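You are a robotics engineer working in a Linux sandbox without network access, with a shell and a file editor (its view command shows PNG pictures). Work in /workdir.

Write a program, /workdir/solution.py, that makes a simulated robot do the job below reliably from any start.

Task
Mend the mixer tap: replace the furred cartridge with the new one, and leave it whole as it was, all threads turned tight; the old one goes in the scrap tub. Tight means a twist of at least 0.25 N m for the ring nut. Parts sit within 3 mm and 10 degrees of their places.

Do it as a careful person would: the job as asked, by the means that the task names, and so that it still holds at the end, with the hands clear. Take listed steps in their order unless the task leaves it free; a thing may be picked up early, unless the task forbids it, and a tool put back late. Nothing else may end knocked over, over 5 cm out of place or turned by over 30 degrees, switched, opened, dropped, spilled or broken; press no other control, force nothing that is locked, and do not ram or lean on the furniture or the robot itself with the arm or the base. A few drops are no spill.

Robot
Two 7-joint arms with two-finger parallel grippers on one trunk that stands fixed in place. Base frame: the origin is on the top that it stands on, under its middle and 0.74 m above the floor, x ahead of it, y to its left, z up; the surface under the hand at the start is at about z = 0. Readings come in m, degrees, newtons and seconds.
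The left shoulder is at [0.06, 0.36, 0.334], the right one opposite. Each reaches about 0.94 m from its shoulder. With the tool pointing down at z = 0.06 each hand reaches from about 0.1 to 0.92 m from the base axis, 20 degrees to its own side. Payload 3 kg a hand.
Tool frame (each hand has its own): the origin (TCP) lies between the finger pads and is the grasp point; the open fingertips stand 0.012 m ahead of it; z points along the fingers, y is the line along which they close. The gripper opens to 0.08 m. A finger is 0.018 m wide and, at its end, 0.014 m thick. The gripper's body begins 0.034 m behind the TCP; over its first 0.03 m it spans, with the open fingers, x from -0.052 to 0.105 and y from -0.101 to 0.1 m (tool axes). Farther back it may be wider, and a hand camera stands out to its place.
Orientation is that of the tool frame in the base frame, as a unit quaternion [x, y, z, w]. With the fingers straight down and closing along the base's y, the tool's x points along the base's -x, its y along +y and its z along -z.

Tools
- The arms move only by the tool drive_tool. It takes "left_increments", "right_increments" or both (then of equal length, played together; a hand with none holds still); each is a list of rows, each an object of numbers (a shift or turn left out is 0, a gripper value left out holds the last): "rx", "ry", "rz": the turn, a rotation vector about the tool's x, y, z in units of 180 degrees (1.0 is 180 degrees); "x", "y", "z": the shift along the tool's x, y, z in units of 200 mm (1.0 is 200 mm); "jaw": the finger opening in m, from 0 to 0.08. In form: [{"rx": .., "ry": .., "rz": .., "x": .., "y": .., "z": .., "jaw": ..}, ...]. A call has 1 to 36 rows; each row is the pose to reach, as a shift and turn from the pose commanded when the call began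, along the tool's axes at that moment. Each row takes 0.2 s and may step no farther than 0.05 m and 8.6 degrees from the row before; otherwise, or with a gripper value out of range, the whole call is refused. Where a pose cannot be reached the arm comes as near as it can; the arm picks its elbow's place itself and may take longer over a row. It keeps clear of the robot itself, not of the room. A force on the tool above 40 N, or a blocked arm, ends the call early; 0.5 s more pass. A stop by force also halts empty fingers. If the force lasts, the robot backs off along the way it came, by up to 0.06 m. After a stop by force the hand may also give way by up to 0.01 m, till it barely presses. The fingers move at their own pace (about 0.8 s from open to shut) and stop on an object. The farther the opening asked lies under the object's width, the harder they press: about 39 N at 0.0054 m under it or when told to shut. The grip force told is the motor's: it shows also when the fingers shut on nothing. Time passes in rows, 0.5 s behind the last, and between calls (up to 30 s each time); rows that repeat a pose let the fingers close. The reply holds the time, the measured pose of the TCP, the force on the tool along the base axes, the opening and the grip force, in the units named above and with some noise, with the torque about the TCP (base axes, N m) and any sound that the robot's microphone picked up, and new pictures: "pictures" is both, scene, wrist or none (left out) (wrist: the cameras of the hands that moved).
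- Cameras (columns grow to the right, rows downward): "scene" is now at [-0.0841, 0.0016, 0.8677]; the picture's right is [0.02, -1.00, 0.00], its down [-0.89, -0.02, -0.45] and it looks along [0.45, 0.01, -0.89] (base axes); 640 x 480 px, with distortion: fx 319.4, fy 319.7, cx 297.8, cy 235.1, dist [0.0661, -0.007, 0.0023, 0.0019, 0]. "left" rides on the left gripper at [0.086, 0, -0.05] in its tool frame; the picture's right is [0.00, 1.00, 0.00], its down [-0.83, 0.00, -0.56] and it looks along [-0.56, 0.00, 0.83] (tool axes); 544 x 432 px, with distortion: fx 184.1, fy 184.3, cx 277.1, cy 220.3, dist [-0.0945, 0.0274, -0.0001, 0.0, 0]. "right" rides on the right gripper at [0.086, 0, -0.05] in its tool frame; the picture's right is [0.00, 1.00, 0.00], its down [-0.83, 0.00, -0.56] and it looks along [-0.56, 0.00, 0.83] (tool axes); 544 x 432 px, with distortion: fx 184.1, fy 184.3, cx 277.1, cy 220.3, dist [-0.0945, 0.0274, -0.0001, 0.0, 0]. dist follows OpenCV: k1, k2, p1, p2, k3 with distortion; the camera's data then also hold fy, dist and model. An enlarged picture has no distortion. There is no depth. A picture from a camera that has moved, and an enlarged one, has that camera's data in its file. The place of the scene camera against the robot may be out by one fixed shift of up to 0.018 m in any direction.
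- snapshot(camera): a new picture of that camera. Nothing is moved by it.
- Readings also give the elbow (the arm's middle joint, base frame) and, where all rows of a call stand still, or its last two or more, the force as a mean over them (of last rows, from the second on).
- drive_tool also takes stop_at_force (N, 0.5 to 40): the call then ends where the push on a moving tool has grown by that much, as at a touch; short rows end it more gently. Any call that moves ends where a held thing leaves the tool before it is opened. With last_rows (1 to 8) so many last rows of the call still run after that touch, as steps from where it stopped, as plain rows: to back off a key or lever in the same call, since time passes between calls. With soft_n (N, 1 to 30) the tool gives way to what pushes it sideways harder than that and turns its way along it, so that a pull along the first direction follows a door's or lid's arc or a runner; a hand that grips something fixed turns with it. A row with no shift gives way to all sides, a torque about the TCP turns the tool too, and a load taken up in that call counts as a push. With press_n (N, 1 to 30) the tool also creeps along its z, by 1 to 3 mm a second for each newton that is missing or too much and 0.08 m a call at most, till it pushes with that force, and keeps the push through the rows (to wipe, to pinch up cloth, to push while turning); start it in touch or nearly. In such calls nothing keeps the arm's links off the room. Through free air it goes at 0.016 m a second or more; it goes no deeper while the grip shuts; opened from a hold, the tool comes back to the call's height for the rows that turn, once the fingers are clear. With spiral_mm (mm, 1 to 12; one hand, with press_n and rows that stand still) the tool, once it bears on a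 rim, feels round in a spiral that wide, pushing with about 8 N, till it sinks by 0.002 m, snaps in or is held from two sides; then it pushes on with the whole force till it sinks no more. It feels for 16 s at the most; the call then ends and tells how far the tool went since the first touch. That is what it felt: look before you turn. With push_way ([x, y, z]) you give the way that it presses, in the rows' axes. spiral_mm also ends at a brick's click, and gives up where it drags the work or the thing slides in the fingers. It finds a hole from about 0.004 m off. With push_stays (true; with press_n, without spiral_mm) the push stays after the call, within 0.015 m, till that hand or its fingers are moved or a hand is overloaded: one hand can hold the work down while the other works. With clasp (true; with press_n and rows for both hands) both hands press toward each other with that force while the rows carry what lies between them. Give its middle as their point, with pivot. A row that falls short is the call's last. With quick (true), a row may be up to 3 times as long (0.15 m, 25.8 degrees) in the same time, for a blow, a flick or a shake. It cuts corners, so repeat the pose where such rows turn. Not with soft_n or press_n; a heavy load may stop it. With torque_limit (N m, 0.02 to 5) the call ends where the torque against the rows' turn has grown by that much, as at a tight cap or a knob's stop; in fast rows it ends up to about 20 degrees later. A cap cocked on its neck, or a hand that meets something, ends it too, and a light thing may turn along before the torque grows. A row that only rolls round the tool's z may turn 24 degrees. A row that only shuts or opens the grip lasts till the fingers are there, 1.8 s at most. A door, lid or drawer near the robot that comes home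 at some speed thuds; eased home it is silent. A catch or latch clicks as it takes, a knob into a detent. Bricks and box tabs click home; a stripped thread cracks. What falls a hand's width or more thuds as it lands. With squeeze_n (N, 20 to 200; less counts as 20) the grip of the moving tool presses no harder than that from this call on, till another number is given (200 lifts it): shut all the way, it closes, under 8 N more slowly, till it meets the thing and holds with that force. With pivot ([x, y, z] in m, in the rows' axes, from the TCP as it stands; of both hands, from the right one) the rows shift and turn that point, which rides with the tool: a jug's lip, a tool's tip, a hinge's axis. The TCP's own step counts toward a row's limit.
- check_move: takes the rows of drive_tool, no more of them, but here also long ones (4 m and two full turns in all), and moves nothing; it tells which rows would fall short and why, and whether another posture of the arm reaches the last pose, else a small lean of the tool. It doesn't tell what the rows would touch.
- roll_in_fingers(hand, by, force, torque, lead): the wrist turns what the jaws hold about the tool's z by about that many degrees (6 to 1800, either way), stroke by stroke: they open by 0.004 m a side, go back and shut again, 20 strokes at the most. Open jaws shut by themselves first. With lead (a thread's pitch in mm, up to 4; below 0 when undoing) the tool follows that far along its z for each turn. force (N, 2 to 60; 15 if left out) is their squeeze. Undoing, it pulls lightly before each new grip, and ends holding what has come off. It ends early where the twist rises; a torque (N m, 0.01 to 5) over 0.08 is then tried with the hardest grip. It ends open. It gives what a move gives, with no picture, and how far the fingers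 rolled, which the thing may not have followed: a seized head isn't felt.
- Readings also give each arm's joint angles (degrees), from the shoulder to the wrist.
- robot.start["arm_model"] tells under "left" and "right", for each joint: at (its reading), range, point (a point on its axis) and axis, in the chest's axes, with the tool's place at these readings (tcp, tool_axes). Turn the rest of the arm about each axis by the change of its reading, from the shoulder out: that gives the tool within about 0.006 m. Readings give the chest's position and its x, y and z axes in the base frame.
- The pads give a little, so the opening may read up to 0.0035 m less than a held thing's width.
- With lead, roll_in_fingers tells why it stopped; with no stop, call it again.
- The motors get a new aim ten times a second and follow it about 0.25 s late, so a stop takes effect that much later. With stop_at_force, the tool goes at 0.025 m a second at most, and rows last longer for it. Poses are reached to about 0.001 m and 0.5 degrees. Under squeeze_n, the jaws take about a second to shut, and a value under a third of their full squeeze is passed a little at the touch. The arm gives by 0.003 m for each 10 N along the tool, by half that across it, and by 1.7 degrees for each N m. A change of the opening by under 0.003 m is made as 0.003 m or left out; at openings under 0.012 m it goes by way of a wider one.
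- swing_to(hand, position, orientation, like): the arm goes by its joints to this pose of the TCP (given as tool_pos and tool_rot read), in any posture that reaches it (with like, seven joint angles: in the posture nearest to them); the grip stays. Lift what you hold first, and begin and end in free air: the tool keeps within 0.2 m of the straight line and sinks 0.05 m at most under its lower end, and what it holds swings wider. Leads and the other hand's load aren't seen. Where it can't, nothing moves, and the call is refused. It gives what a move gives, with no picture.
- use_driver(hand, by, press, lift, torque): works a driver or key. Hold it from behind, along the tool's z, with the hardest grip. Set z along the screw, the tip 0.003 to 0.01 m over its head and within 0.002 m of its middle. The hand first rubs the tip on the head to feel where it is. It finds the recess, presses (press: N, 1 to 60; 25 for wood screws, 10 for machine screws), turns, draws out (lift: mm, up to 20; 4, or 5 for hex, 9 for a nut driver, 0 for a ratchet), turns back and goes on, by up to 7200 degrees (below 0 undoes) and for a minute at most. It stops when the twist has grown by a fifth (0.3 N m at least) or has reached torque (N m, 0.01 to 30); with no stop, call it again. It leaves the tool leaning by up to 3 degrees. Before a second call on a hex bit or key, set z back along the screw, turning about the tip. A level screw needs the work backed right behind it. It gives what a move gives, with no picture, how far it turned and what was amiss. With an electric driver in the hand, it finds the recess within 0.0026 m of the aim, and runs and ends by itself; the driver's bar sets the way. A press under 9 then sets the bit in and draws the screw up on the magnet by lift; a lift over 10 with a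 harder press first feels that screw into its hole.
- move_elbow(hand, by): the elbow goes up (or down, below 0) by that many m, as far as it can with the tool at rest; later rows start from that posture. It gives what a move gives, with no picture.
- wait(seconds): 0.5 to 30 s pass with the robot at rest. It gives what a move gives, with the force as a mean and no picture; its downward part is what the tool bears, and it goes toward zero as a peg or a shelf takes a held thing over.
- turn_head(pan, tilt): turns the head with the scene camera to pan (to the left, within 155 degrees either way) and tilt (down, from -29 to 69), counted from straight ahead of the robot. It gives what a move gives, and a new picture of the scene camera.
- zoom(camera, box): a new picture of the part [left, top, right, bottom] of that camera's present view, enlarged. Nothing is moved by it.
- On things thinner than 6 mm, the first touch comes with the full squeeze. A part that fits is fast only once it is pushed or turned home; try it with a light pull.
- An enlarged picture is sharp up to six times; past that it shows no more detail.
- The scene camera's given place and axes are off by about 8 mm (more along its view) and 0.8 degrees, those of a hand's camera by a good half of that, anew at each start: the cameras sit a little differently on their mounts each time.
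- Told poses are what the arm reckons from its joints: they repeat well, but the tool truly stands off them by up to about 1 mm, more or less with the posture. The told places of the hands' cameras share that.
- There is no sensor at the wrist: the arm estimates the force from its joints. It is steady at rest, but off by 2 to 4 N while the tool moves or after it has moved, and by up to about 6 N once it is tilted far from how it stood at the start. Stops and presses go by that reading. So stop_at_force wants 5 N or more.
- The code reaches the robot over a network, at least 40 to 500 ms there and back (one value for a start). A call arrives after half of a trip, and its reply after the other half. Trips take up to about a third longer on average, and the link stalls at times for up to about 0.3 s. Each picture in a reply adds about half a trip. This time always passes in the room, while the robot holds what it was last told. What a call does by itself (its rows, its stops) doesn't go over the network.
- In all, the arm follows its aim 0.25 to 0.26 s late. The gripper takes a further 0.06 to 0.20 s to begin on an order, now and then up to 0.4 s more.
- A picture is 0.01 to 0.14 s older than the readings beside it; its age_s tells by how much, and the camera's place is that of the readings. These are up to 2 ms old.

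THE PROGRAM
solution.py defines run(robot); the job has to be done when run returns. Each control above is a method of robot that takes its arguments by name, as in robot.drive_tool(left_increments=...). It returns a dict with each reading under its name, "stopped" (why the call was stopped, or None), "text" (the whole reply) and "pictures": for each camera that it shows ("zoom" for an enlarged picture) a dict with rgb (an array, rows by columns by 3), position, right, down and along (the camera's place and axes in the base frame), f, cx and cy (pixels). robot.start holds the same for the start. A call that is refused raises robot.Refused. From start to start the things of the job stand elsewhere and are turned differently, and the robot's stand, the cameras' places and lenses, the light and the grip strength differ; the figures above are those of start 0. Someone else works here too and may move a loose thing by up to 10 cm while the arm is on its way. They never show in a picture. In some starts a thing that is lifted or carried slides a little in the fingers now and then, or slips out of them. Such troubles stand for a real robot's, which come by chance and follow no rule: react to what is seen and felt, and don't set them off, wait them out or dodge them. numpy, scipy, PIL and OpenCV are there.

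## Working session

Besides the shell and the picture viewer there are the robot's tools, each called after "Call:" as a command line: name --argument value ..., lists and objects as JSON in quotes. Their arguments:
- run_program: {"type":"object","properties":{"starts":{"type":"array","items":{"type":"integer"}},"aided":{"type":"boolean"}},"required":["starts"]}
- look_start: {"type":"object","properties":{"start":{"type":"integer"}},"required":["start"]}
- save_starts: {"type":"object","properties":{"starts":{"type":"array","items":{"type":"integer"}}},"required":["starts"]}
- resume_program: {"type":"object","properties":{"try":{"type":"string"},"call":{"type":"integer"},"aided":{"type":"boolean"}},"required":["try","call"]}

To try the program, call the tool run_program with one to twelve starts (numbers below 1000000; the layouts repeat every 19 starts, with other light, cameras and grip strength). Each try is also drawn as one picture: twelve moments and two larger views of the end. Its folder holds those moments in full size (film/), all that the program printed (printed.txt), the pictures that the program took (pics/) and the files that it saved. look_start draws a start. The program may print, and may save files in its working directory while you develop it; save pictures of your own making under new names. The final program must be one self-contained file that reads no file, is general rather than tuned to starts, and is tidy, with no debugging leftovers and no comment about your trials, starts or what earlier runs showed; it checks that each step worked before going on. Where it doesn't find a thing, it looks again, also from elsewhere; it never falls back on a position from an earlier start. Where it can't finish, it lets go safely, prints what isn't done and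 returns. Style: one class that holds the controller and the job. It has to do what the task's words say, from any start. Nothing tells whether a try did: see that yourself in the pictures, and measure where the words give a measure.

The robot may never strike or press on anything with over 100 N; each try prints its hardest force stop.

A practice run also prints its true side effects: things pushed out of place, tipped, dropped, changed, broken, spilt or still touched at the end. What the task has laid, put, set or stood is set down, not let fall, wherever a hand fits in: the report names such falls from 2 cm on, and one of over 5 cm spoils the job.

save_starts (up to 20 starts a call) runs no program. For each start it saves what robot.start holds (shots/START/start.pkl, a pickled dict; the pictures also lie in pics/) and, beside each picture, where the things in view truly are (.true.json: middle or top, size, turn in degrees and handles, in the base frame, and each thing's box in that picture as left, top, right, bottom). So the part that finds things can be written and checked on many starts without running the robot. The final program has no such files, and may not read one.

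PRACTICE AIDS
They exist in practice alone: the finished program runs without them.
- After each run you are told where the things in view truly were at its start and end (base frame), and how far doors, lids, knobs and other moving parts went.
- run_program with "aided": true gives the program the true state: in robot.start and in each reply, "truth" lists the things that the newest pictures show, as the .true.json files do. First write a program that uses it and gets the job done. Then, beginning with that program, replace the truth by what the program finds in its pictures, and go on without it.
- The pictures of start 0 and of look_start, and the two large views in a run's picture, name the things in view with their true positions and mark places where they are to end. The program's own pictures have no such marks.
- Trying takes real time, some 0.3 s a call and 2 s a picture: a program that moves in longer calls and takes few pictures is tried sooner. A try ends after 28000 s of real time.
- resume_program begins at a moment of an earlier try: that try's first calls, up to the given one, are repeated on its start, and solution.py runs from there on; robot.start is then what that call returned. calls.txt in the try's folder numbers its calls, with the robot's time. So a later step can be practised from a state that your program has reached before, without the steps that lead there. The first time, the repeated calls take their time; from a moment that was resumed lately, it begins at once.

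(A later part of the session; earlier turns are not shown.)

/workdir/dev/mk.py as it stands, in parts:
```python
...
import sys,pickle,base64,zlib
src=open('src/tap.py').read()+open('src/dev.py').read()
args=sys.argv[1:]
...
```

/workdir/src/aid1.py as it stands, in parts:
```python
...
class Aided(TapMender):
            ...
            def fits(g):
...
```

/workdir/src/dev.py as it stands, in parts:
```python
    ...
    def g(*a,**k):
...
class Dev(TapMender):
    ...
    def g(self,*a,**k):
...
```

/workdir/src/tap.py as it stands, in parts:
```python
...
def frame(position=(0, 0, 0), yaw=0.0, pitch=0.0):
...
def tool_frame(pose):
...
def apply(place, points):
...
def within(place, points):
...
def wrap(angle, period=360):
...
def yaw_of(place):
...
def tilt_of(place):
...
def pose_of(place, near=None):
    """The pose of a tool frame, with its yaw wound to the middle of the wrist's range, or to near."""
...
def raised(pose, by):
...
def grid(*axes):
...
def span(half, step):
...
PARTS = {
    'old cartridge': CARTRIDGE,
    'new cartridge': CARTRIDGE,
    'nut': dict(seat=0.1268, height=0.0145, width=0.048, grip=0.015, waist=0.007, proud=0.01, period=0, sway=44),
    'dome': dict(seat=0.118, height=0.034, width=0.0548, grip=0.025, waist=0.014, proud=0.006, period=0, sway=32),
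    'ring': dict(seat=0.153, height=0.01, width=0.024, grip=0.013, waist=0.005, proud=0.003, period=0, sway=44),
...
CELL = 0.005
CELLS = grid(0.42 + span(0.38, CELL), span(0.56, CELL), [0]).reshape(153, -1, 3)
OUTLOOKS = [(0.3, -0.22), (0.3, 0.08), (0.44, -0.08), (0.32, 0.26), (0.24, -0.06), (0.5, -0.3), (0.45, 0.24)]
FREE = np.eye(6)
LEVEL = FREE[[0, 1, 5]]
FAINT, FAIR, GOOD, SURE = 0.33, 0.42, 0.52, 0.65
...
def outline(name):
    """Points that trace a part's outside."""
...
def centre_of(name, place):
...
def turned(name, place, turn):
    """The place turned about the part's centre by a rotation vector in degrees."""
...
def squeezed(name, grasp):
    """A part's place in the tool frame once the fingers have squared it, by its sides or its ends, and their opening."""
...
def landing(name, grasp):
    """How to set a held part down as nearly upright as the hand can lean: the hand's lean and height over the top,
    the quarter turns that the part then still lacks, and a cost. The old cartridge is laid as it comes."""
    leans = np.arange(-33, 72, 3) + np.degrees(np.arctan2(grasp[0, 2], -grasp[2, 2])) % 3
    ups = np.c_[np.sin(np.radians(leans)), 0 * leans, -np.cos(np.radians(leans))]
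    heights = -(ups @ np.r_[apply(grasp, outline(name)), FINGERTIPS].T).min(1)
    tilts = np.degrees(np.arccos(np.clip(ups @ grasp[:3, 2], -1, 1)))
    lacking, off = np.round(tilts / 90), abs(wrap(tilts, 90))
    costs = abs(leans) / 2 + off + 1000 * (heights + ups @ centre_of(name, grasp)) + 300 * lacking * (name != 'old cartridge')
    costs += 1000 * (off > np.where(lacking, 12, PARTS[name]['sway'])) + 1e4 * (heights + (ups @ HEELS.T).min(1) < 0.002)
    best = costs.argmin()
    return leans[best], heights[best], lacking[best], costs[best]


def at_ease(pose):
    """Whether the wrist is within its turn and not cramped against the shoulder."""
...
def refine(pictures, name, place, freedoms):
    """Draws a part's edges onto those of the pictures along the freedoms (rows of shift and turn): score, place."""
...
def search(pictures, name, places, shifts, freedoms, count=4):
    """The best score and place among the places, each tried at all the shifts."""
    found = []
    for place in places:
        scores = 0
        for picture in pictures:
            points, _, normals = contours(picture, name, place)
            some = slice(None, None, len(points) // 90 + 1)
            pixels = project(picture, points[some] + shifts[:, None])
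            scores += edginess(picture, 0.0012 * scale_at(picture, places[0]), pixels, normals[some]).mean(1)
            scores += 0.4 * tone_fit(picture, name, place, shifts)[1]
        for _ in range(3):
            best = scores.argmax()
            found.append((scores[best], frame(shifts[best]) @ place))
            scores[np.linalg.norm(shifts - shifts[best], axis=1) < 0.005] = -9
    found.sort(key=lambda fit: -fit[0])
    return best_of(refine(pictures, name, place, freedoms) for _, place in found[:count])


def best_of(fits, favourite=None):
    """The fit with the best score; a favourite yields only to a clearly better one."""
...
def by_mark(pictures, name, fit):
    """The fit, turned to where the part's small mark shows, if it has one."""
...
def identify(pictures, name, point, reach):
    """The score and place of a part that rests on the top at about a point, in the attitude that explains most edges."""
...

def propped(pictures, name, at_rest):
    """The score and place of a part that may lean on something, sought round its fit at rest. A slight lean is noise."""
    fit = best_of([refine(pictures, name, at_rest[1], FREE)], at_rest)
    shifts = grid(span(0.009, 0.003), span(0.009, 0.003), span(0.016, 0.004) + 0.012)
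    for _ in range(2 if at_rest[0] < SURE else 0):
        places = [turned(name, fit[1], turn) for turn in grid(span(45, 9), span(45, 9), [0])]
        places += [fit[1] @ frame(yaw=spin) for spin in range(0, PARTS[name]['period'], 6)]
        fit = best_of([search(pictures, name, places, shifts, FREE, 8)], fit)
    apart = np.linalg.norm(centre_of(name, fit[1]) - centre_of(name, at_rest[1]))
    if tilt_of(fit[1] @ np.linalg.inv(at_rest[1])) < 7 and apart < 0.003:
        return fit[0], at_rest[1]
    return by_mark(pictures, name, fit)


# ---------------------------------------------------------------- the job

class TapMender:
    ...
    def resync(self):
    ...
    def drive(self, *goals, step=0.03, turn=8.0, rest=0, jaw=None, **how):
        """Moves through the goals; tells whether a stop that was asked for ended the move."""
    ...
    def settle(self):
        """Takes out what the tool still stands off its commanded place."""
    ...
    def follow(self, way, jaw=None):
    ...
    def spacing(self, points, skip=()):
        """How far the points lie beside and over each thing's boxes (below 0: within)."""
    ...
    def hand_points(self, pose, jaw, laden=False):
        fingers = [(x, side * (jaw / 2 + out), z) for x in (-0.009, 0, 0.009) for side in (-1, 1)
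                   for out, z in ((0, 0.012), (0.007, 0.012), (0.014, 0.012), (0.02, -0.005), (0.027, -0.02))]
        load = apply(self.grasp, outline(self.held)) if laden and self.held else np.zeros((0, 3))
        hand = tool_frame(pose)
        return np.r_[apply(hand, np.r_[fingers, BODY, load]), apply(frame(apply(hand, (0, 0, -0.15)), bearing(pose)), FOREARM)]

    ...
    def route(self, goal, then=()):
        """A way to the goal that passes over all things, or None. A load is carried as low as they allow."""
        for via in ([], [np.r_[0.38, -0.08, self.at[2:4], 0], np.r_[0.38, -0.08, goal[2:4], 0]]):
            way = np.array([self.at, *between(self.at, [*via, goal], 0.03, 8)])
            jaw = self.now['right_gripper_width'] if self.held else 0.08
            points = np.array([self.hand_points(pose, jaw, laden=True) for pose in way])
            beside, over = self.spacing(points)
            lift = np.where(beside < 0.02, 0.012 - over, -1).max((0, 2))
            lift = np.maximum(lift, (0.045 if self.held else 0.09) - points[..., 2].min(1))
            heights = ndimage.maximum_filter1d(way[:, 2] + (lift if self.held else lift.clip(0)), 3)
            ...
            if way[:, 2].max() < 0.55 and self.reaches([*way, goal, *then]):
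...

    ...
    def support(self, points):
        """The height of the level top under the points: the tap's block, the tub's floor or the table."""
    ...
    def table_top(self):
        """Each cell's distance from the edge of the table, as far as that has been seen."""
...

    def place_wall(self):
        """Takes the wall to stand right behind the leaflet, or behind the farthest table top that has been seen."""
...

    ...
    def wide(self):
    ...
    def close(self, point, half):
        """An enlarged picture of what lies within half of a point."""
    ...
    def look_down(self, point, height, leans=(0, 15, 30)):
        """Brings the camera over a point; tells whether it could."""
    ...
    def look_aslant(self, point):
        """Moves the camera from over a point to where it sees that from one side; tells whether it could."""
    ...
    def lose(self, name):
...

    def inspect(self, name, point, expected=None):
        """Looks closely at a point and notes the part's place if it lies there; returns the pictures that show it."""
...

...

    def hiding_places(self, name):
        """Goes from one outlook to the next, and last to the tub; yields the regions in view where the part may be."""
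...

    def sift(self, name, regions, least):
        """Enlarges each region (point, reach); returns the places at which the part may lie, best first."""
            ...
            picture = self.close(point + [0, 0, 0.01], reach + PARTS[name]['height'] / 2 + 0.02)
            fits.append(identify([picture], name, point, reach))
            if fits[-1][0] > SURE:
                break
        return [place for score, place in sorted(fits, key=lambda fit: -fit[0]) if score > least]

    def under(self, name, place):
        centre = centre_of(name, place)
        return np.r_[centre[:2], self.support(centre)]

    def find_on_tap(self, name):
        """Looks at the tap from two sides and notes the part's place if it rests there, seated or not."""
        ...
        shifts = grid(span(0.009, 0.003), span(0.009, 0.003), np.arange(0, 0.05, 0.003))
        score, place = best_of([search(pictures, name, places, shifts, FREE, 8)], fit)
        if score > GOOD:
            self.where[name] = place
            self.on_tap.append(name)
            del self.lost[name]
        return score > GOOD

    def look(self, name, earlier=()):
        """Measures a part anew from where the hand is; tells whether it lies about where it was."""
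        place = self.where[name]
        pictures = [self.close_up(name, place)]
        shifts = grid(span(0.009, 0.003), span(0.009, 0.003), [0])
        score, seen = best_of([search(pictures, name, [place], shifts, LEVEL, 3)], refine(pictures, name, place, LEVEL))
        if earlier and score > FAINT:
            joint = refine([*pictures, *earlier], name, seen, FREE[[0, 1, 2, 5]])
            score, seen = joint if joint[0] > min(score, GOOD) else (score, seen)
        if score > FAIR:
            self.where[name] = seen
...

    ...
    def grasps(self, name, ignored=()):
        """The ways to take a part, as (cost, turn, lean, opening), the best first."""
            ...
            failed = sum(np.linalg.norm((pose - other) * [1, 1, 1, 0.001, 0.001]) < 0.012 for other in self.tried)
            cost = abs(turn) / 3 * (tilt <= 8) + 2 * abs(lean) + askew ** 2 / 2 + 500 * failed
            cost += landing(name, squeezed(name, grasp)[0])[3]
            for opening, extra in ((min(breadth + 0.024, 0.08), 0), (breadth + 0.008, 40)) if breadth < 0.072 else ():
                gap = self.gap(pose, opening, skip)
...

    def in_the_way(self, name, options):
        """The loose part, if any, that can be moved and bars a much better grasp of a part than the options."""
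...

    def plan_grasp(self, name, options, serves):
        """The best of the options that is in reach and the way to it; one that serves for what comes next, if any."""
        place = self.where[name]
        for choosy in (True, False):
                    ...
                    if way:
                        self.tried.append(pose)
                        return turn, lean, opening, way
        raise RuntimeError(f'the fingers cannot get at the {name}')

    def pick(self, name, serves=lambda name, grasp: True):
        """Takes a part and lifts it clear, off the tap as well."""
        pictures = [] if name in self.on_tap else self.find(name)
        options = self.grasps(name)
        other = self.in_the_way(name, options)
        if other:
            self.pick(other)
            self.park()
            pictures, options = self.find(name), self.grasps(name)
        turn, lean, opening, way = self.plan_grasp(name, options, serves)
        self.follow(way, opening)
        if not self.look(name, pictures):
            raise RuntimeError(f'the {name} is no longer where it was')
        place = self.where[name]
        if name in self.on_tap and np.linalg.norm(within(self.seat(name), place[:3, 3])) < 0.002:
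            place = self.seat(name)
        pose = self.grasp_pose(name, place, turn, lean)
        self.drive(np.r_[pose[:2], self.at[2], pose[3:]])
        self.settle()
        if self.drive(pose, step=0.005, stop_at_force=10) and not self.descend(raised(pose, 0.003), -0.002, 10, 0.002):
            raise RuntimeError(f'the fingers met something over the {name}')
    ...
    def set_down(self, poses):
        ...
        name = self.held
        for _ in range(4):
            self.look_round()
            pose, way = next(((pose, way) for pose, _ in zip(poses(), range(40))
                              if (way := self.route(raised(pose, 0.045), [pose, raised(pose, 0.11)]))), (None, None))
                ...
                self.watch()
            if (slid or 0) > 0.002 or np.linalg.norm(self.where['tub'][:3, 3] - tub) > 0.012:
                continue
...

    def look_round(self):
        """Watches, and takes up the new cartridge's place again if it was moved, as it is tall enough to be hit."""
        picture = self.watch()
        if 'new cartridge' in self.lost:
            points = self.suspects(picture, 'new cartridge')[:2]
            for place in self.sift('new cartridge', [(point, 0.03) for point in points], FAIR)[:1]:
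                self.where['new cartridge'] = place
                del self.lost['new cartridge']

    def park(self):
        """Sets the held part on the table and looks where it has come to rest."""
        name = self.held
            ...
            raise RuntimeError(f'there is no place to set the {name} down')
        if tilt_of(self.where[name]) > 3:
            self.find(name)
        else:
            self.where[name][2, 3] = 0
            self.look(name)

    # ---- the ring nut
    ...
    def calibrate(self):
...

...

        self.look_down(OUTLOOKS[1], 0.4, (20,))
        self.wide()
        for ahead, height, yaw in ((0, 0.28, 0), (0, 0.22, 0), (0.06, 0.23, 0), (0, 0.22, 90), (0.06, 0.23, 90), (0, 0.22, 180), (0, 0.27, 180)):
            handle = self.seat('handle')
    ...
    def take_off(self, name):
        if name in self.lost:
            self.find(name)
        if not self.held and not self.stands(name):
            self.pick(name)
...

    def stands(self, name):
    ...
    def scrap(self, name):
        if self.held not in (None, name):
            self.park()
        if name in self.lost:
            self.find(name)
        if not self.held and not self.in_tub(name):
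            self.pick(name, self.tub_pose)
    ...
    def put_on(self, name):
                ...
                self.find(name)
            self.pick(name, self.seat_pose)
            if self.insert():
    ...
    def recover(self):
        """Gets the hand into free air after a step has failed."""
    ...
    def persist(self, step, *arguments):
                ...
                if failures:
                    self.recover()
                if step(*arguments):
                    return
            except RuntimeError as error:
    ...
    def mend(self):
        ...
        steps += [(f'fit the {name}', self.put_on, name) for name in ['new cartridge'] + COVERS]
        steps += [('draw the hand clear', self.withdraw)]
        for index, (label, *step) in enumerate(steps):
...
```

```bash
cd /workdir; cp src/tap.py /tmp/tap_before.py; python - <<'E'
s=open('src/tap.py').read()
def rep(a,b):
    global s
    assert s.count(a)==1,(s.count(a),a)
    s=s.replace(a,b)

# a. routes may lead away from the wall
rep('''            beside, over = self.spacing(points)
            lift = np.where(beside < 0.02, 0.012 - over, -1).max((0, 2))
''','''            beside, over = self.spacing(points, ['wall'])
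            ahead = points[..., 0].max(1)
            if ahead.max() > max(ahead[0], self.where['wall'][0, 3] - 0.02):
                continue
            lift = np.where(beside < 0.02, 0.012 - over, -1).max((0, 2))
''')
rep('''        self.look_down(OUTLOOKS[1], 0.4, (20,))
        self.wide()
''','''        if not any(self.look_down(outlook, 0.4, (20, 30, 0)) for outlook in OUTLOOKS[1::-1]):
            raise RuntimeError('the hand cannot get over the table')
        self.wide()
''')
# d. stand a part on its edge leaning toward upright
rep('''    lacking, off = np.round(tilts / 90), abs(wrap(tilts, 90))
''','''    lacking = np.round(tilts / 90)
    off = abs(tilts - np.where(lacking == 1, 86, 90 * lacking))
''')
rep('''        for _ in range(4):
            self.look_round()
            pose, way''','''        for tolerance in (0.001, 0.001, 0.002, 0.004):
            self.look_round()
            pose, way''')
rep("(slid or 0) > 0.002 or","(slid or 0) > tolerance or")
# e. nothing else may stand between the fingers
rep('''(0.02, -0.005), (0.027, -0.02))]
''','''(0.02, -0.005), (0.027, -0.02))]
        fingers += [(x, y, 0.012) for x in (-0.009, 0.009) for y in np.linspace(-jaw / 2, jaw / 2, 13)]
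''')
# f.
rep('''            cost = abs(turn) / 3 * (tilt <= 8) + 2 * abs(lean) + askew ** 2 / 2 + 500 * failed
            cost += landing(name, squeezed(name, grasp)[0])[3]
''','''            squared, width = squeezed(name, grasp)
            cost = abs(turn) / 3 * (tilt <= 8) + 2 * abs(lean) + askew ** 2 / 2 + 500 * failed
            cost += 5000 * max(0, breadth - width - 0.004) + landing(name, squared)[3]
''')
# i.
rep('''pixels, normals[some]).mean(1)
''','''pixels, normals[some]).sum(1) / max(pixels.shape[1], 1)
''')
# c. propped, tumbled
a=s.index('def propped('); b=s.index('# ---------------------------------------------------------------- the job')
s=s[:a]+'''def propped(pictures, name, point):
    """The score and place of a part at about a point of the top, where it rests or leans on something."""
    at_rest = identify(pictures, name, point, 0.018)
    fit = best_of([refine(pictures, name, at_rest[1], FREE)], at_rest)
    if at_rest[0] < SURE:
        shifts = grid(span(0.009, 0.003), span(0.009, 0.003), span(0.016, 0.004) + 0.012)
        for _ in range(2):
            places = [turned(name, fit[1], turn) for turn in grid(span(45, 9), span(45, 9), [0])]
            places += [fit[1] @ frame(yaw=spin) for spin in range(0, PARTS[name]['period'], 6)]
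            fit = best_of([search(pictures, name, places, shifts, FREE, 8)], fit)
        at_rest = identify(pictures, name, np.r_[centre_of(name, fit[1])[:2], point[2]], 0.009)
    alike = fit[1][:3, 2] @ at_rest[1][:3, 2] > 0.99 and np.linalg.norm((fit[1] - at_rest[1])[:3, 3]) < 0.005
    if at_rest[0] > fit[0] - (0.15 if alike else 0.04):
        return max(fit[0], at_rest[0]), at_rest[1]
    return by_mark(pictures, name, fit)


def tumbled(pictures, name, point):
    """The score and place of a part whose centre is near a point, whichever way its axis stands."""
    upright = frame(point - [0, 0, PARTS[name]['height'] / 2])
    turns = [apply(frame(yaw=heading), (tilt, 0, 0)) for tilt in range(0, 181, 12)
             for heading in np.arange(0, 360, 12 / max(np.sin(np.radians(tilt)), 0.03))]
    shifts = grid(*[span(0.028, 0.004)] * 3)
    return by_mark(pictures, name, search(pictures, name, [turned(name, upright, turn) for turn in turns], shifts, FREE, 16))


'''+s[b:]
a=s.index('    def inspect('); b=s.index('    def hiding_places(')
s=s[:a]+'''    def possible(self, name, place):
        """Whether a part can be at a place: it is neither sunk in the table nor one of the leaflet's drawings."""
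        x, y, _ = within(self.where['leaflet'], centre_of(name, place))
        return apply(place, outline(name))[:, 2].min() > -0.005 and (x < -0.094 or abs(y) > 0.21)

    def accept(self, name, fit, least):
        """Notes a lost part's place if the fit is good enough; tells whether it is."""
        if fit[0] > least and self.possible(name, fit[1]):
            self.where[name] = fit[1]
            del self.lost[name]
        return name in self.where

    def inspect(self, name, point, expected=None):
        """Looks closely at a point and notes the part's place if it lies there; returns the pictures that show it."""
        if not self.look_down(point, point[2] + PARTS[name]['height'] + 0.13):
            return []
        middle, half = point + [0, 0, 0.012], 0.1 if name == 'handle' else PARTS[name]['height'] / 2 + 0.04
        pictures = [self.close(middle, half)]
        fit = (0, None) if expected is None else by_mark(pictures, name, refine(pictures, name, expected, LEVEL))
        if self.accept(name, fit, SURE):
            return pictures
        if identify(pictures, name, point, 0.018)[0] > FAINT:
            if self.look_aslant(middle):
                pictures.append(self.close(middle, half))
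            if self.accept(name, propped(pictures, name, point), GOOD):
                return pictures
        return pictures if self.accept(name, fit, FAIR) else []

    def find(self, name):
        """Finds a loose part: where it was, from one outlook after the other, or caught on the tap."""
        if name in self.where:
            place = self.where[name]
            self.lose(name)
            pictures = self.inspect(name, self.under(name, place), place)
            if pictures:
                return pictures
        last = within(self.where['tap'], self.lost[name])
        if last[2] > 0.1 and np.hypot(*last[:2]) < 0.05 and self.find_on_tap(name):
            return []
        for regions in self.hiding_places(name):
            for place in self.sift(name, regions, FAINT):
                pictures = self.inspect(name, self.under(name, place))
                if pictures:
                    return pictures
        for point in apply(self.where['tap'], [(0, 0, 0.16), (0, -0.05, 0.055), (0, 0.05, 0.055)]):
            if self.look_down(point, 0.3):
                pictures = [self.close(point, 0.07)]
                if self.look_aslant(point + [0, 0, 0.03]):
                    pictures.append(self.close(point, 0.07))
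                if self.accept(name, tumbled(pictures, name, point), 0.6):
                    return pictures
        raise RuntimeError(f'the {name} is nowhere to be seen')

'''+s[b:]
rep('''            fits.append(identify([picture], name, point, reach))
            if fits[-1][0] > SURE:
                break
        return [place for score, place in sorted(fits, key=lambda fit: -fit[0]) if score > least]

    def under(self, name, place):
        centre = centre_of(name, place)
        return np.r_[centre[:2], self.support(centre)]
''','''            score, place = identify([picture], name, point, reach)
            if score > least and self.possible(name, place):
                fits.append((score, place))
                if score > SURE:
                    break
        return [place for _, place in sorted(fits, key=lambda fit: -fit[0])]

    def under(self, name, place):
        """The point on which a part at a place rests: on a level top, or up on the tap."""
        centre, lowest = centre_of(name, place), apply(place, outline(name))[:, 2].min()
        return np.r_[centre[:2], lowest if lowest > 0.08 else self.support(centre)]
''')
rep('''        score, place = best_of([search(pictures, name, places, shifts, FREE, 8)], fit)
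        if score > GOOD:
            self.where[name] = place
            self.on_tap.append(name)
            del self.lost[name]
        return score > GOOD
''','''        if self.accept(name, best_of([search(pictures, name, places, shifts, FREE, 8)], fit), GOOD):
            self.on_tap.append(name)
        return name in self.on_tap
''')
rep('''        if tilt_of(self.where[name]) > 3:
            self.find(name)
        else:
            self.where[name][2, 3] = 0
            self.look(name)
''','''        place = self.where[name]
        if tilt_of(place) < 3:
            self.where[name] = frame(self.under(name, place), yaw_of(place))
            self.look(name)
        else:
            self.lose(name)
            self.inspect(name, self.under(name, place))
''')
# l. dragging
rep('''    def plan_grasp(self''','''    def drags(self, name):
        """The ways to draw a part toward free room with a fingertip on it, as (cost, pose, shift, opening), the best first."""
        points = apply(self.where[name], outline(name))
        touch = np.r_[centre_of(name, self.where[name])[:2], points[:, 2].max()]
        options = []
        for heading, length in grid(range(0, 360, 30), (0.03, 0.06)):
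            shift = apply(frame(yaw=heading), (length, 0, 0))
            beside, over = self.spacing(points + np.linspace(0, 1, 7)[:, None, None] * shift, [name])
            room = np.maximum(beside, over + 0.002).min((0, 2))
            if room.min() < min(room[0], 0.004) - 0.001 or room[-1] < room[0] + 0.01 or not self.on_table(touch + shift):
                continue
            for yaw, lean, side in grid(range(0, 360, 30), (0, 15, 30, 45), (-1, 0, 1)):
                tip = apply(tool_frame([0, 0, 0, yaw, lean]), (-0.009 * (lean > 0), 0.047 * side, 0.012))
                pose, opening = pose_of(tool_frame([*touch - tip, yaw, lean])), 0.08 * abs(side)
                gap = at_ease(pose) and min(self.gap(pose + np.r_[part * shift, 0, 0], opening, [name]) for part in (0, 0.5, 1))
                if gap > 0.004:
                    options.append((lean / 3000 + opening / 8 - room[-1] - 3 * min(gap, 0.02), pose, shift, opening))
        return sorted(options, key=lambda option: option[0])

    def drag(self, name):
        """Draws a part out of a corner with a fingertip; tells whether there was a way to."""
        for _, pose, shift, opening in self.drags(name)[:60:3]:
            way = self.route(raised(pose, 0.04), [pose, pose + np.r_[shift, 0, 0]])
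            if way:
                self.follow(way, opening)
                self.settle()
                self.drive(raised(pose, -0.006), step=0.002, stop_at_force=7)
                self.lose(name)
                self.lost[name] += shift
                self.drive(self.at + np.r_[shift, 0, 0], step=0.004, stop_at_force=15)
                self.resync()
                self.drive(raised(self.at, 0.04), step=0.01)
                return True
        return False

    def plan_grasp(self''')
rep('''    def place_wall(self):''','''    def on_table(self, point):
        return ndimage.map_coordinates(self.table_top(), (point - CELLS[0, 0])[:2, None] / CELL, order=0)[0] > 0.03

    def place_wall(self):''')
rep('''        """The best of the options that is in reach and the way to it; one that serves for what comes next, if any."""
''','''        """The best of the options that is in reach, with the way to it, or None; if any, one that serves for what comes next."""
''')
rep('''                        self.tried.append(pose)
                        return turn, lean, opening, way
        raise RuntimeError(f'the fingers cannot get at the {name}')
''','''                        self.tried.append(pose)
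                        return turn, lean, opening, way
        return None

    def get_at(self, name, serves):
        """Finds a part and plans its grasp; where it lies too tight, moves it or what is in the way. Returns pictures and plan."""
        for _ in range(3):
            pictures = [] if name in self.on_tap else self.find(name)
            options = self.grasps(name)
            other = self.in_the_way(name, options)
            if other:
                self.pick(other)
                self.park()
                self.find_lost()
                continue
            plan = self.plan_grasp(name, [option for option in options if option[0] < 900], serves)
            if plan is None and name not in self.on_tap and self.drag(name):
                continue
            plan = plan or self.plan_grasp(name, options, serves)
            if plan:
                return pictures, plan
            break
        raise RuntimeError(f'the fingers cannot get at the {name}')
''')
rep('''        pictures = [] if name in self.on_tap else self.find(name)
        options = self.grasps(name)
        other = self.in_the_way(name, options)
        if other:
            self.pick(other)
            self.park()
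            pictures, options = self.find(name), self.grasps(name)
        turn, lean, opening, way = self.plan_grasp(name, options, serves)
        self.follow(way, opening)
''','''        pictures, (turn, lean, opening, way) = self.get_at(name, serves)
        self.follow(way, opening)
''')
# g. lost parts are found before anything else is done
rep('''    def hiding_places(self''','''    def find_lost(self):
        """Finds all parts that have been dropped or moved, so that the hand can keep clear of them."""
        while self.lost and not self.held:
            self.find(next(iter(self.lost)))

    def hiding_places(self''')
rep('''        if 'new cartridge' in self.lost:
            self.find('new cartridge')
        return True

    def take_off(self, name):
        if name in self.lost:
            self.find(name)
        if not self.held and''','''        self.find_lost()
        return True

    def take_off(self, name):
        if not self.held and''')
rep('''        if self.held not in (None, name):
            self.park()
        if name in self.lost:
            self.find(name)
''','''        if self.held not in (None, name):
            self.park()
            return False
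''')
rep('''            if name in self.lost:
                self.find(name)
            self.pick(name, self.seat_pose)''','''            self.pick(name, self.seat_pose)''')
rep('''                    self.recover()
                if step(''','''                    self.recover()
                self.find_lost()
                if step(''')
rep('''        steps += [('draw the hand clear', self.withdraw)]''','''        steps += [('leave the old cartridge in the tub', self.scrap, 'old cartridge'), ('draw the hand clear', self.withdraw)]''')
open('src/tap.py','w').write(s)
E
sed -n '/    def take_stock/,/    def withdraw/p' src/tap.py; sed -n '/    def persist/,/    def let_go/p' src/tap.py
```

```text
    def take_stock(self):
        """Maps the bare table and finds the new cartridge."""
        self.lost['new cartridge'] = self.where['tap'][:3, 3]
        for outlook in OUTLOOKS[3::-1]:
            if self.look_down(outlook, 0.4, (20, 30, 0)):
                self.look_round()
        self.find_lost()
        return True

    def take_off(self, name):
        if not self.held and not self.stands(name):
            self.pick(name)
        if self.held:
            self.park()
        return self.stands(name)

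    def stands(self, name):
        return name in self.where and tilt_of(self.where[name]) < 4 and abs(self.where[name][2, 3]) < 0.002

    def scrap(self, name):
        if self.held not in (None, name):
            self.park()
            return False
        if not self.held and not self.in_tub(name):
            self.pick(name, self.tub_pose)
        if self.held and self.set_down(lambda: self.tub_poses(name, self.grasp)):
            self.watch()
            if name in self.where:
                self.look(name)
        elif self.held:
            self.park()
        return self.in_tub(name)

    def in_tub(self, name):
        return name in self.where and (within(self.where['tub'], apply(self.where[name], outline(name)))[:, :2] ** 2).max() < 0.062 ** 2

    def put_on(self, name):
        if not self.held:
            self.pick(name, self.seat_pose)
            if self.insert():
                if name == 'nut':
                    self.held, self.where[name] = None, self.seat(name) @ frame((0, 0, 0.0045))
                    self.screw()
                    self.rise()
                else:
                    self.release()
                return self.seated(name)
        self.park()
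        return False

    def withdraw(self):
    def persist(self, step, *arguments):
        """Repeats a step till it is done, from whatever state the last attempt has left."""
        failures, trouble = 0, RuntimeError('it did not come right')
        for _ in range(16):
            try:
                if failures:
                    self.recover()
                self.find_lost()
                if step(*arguments):
                    return
            except RuntimeError as error:
                print(f'Trying again: {error}.')
                failures, trouble = failures + 1, error
                if failures == 8:
                    break
        raise trouble

    def let_go(self):
```

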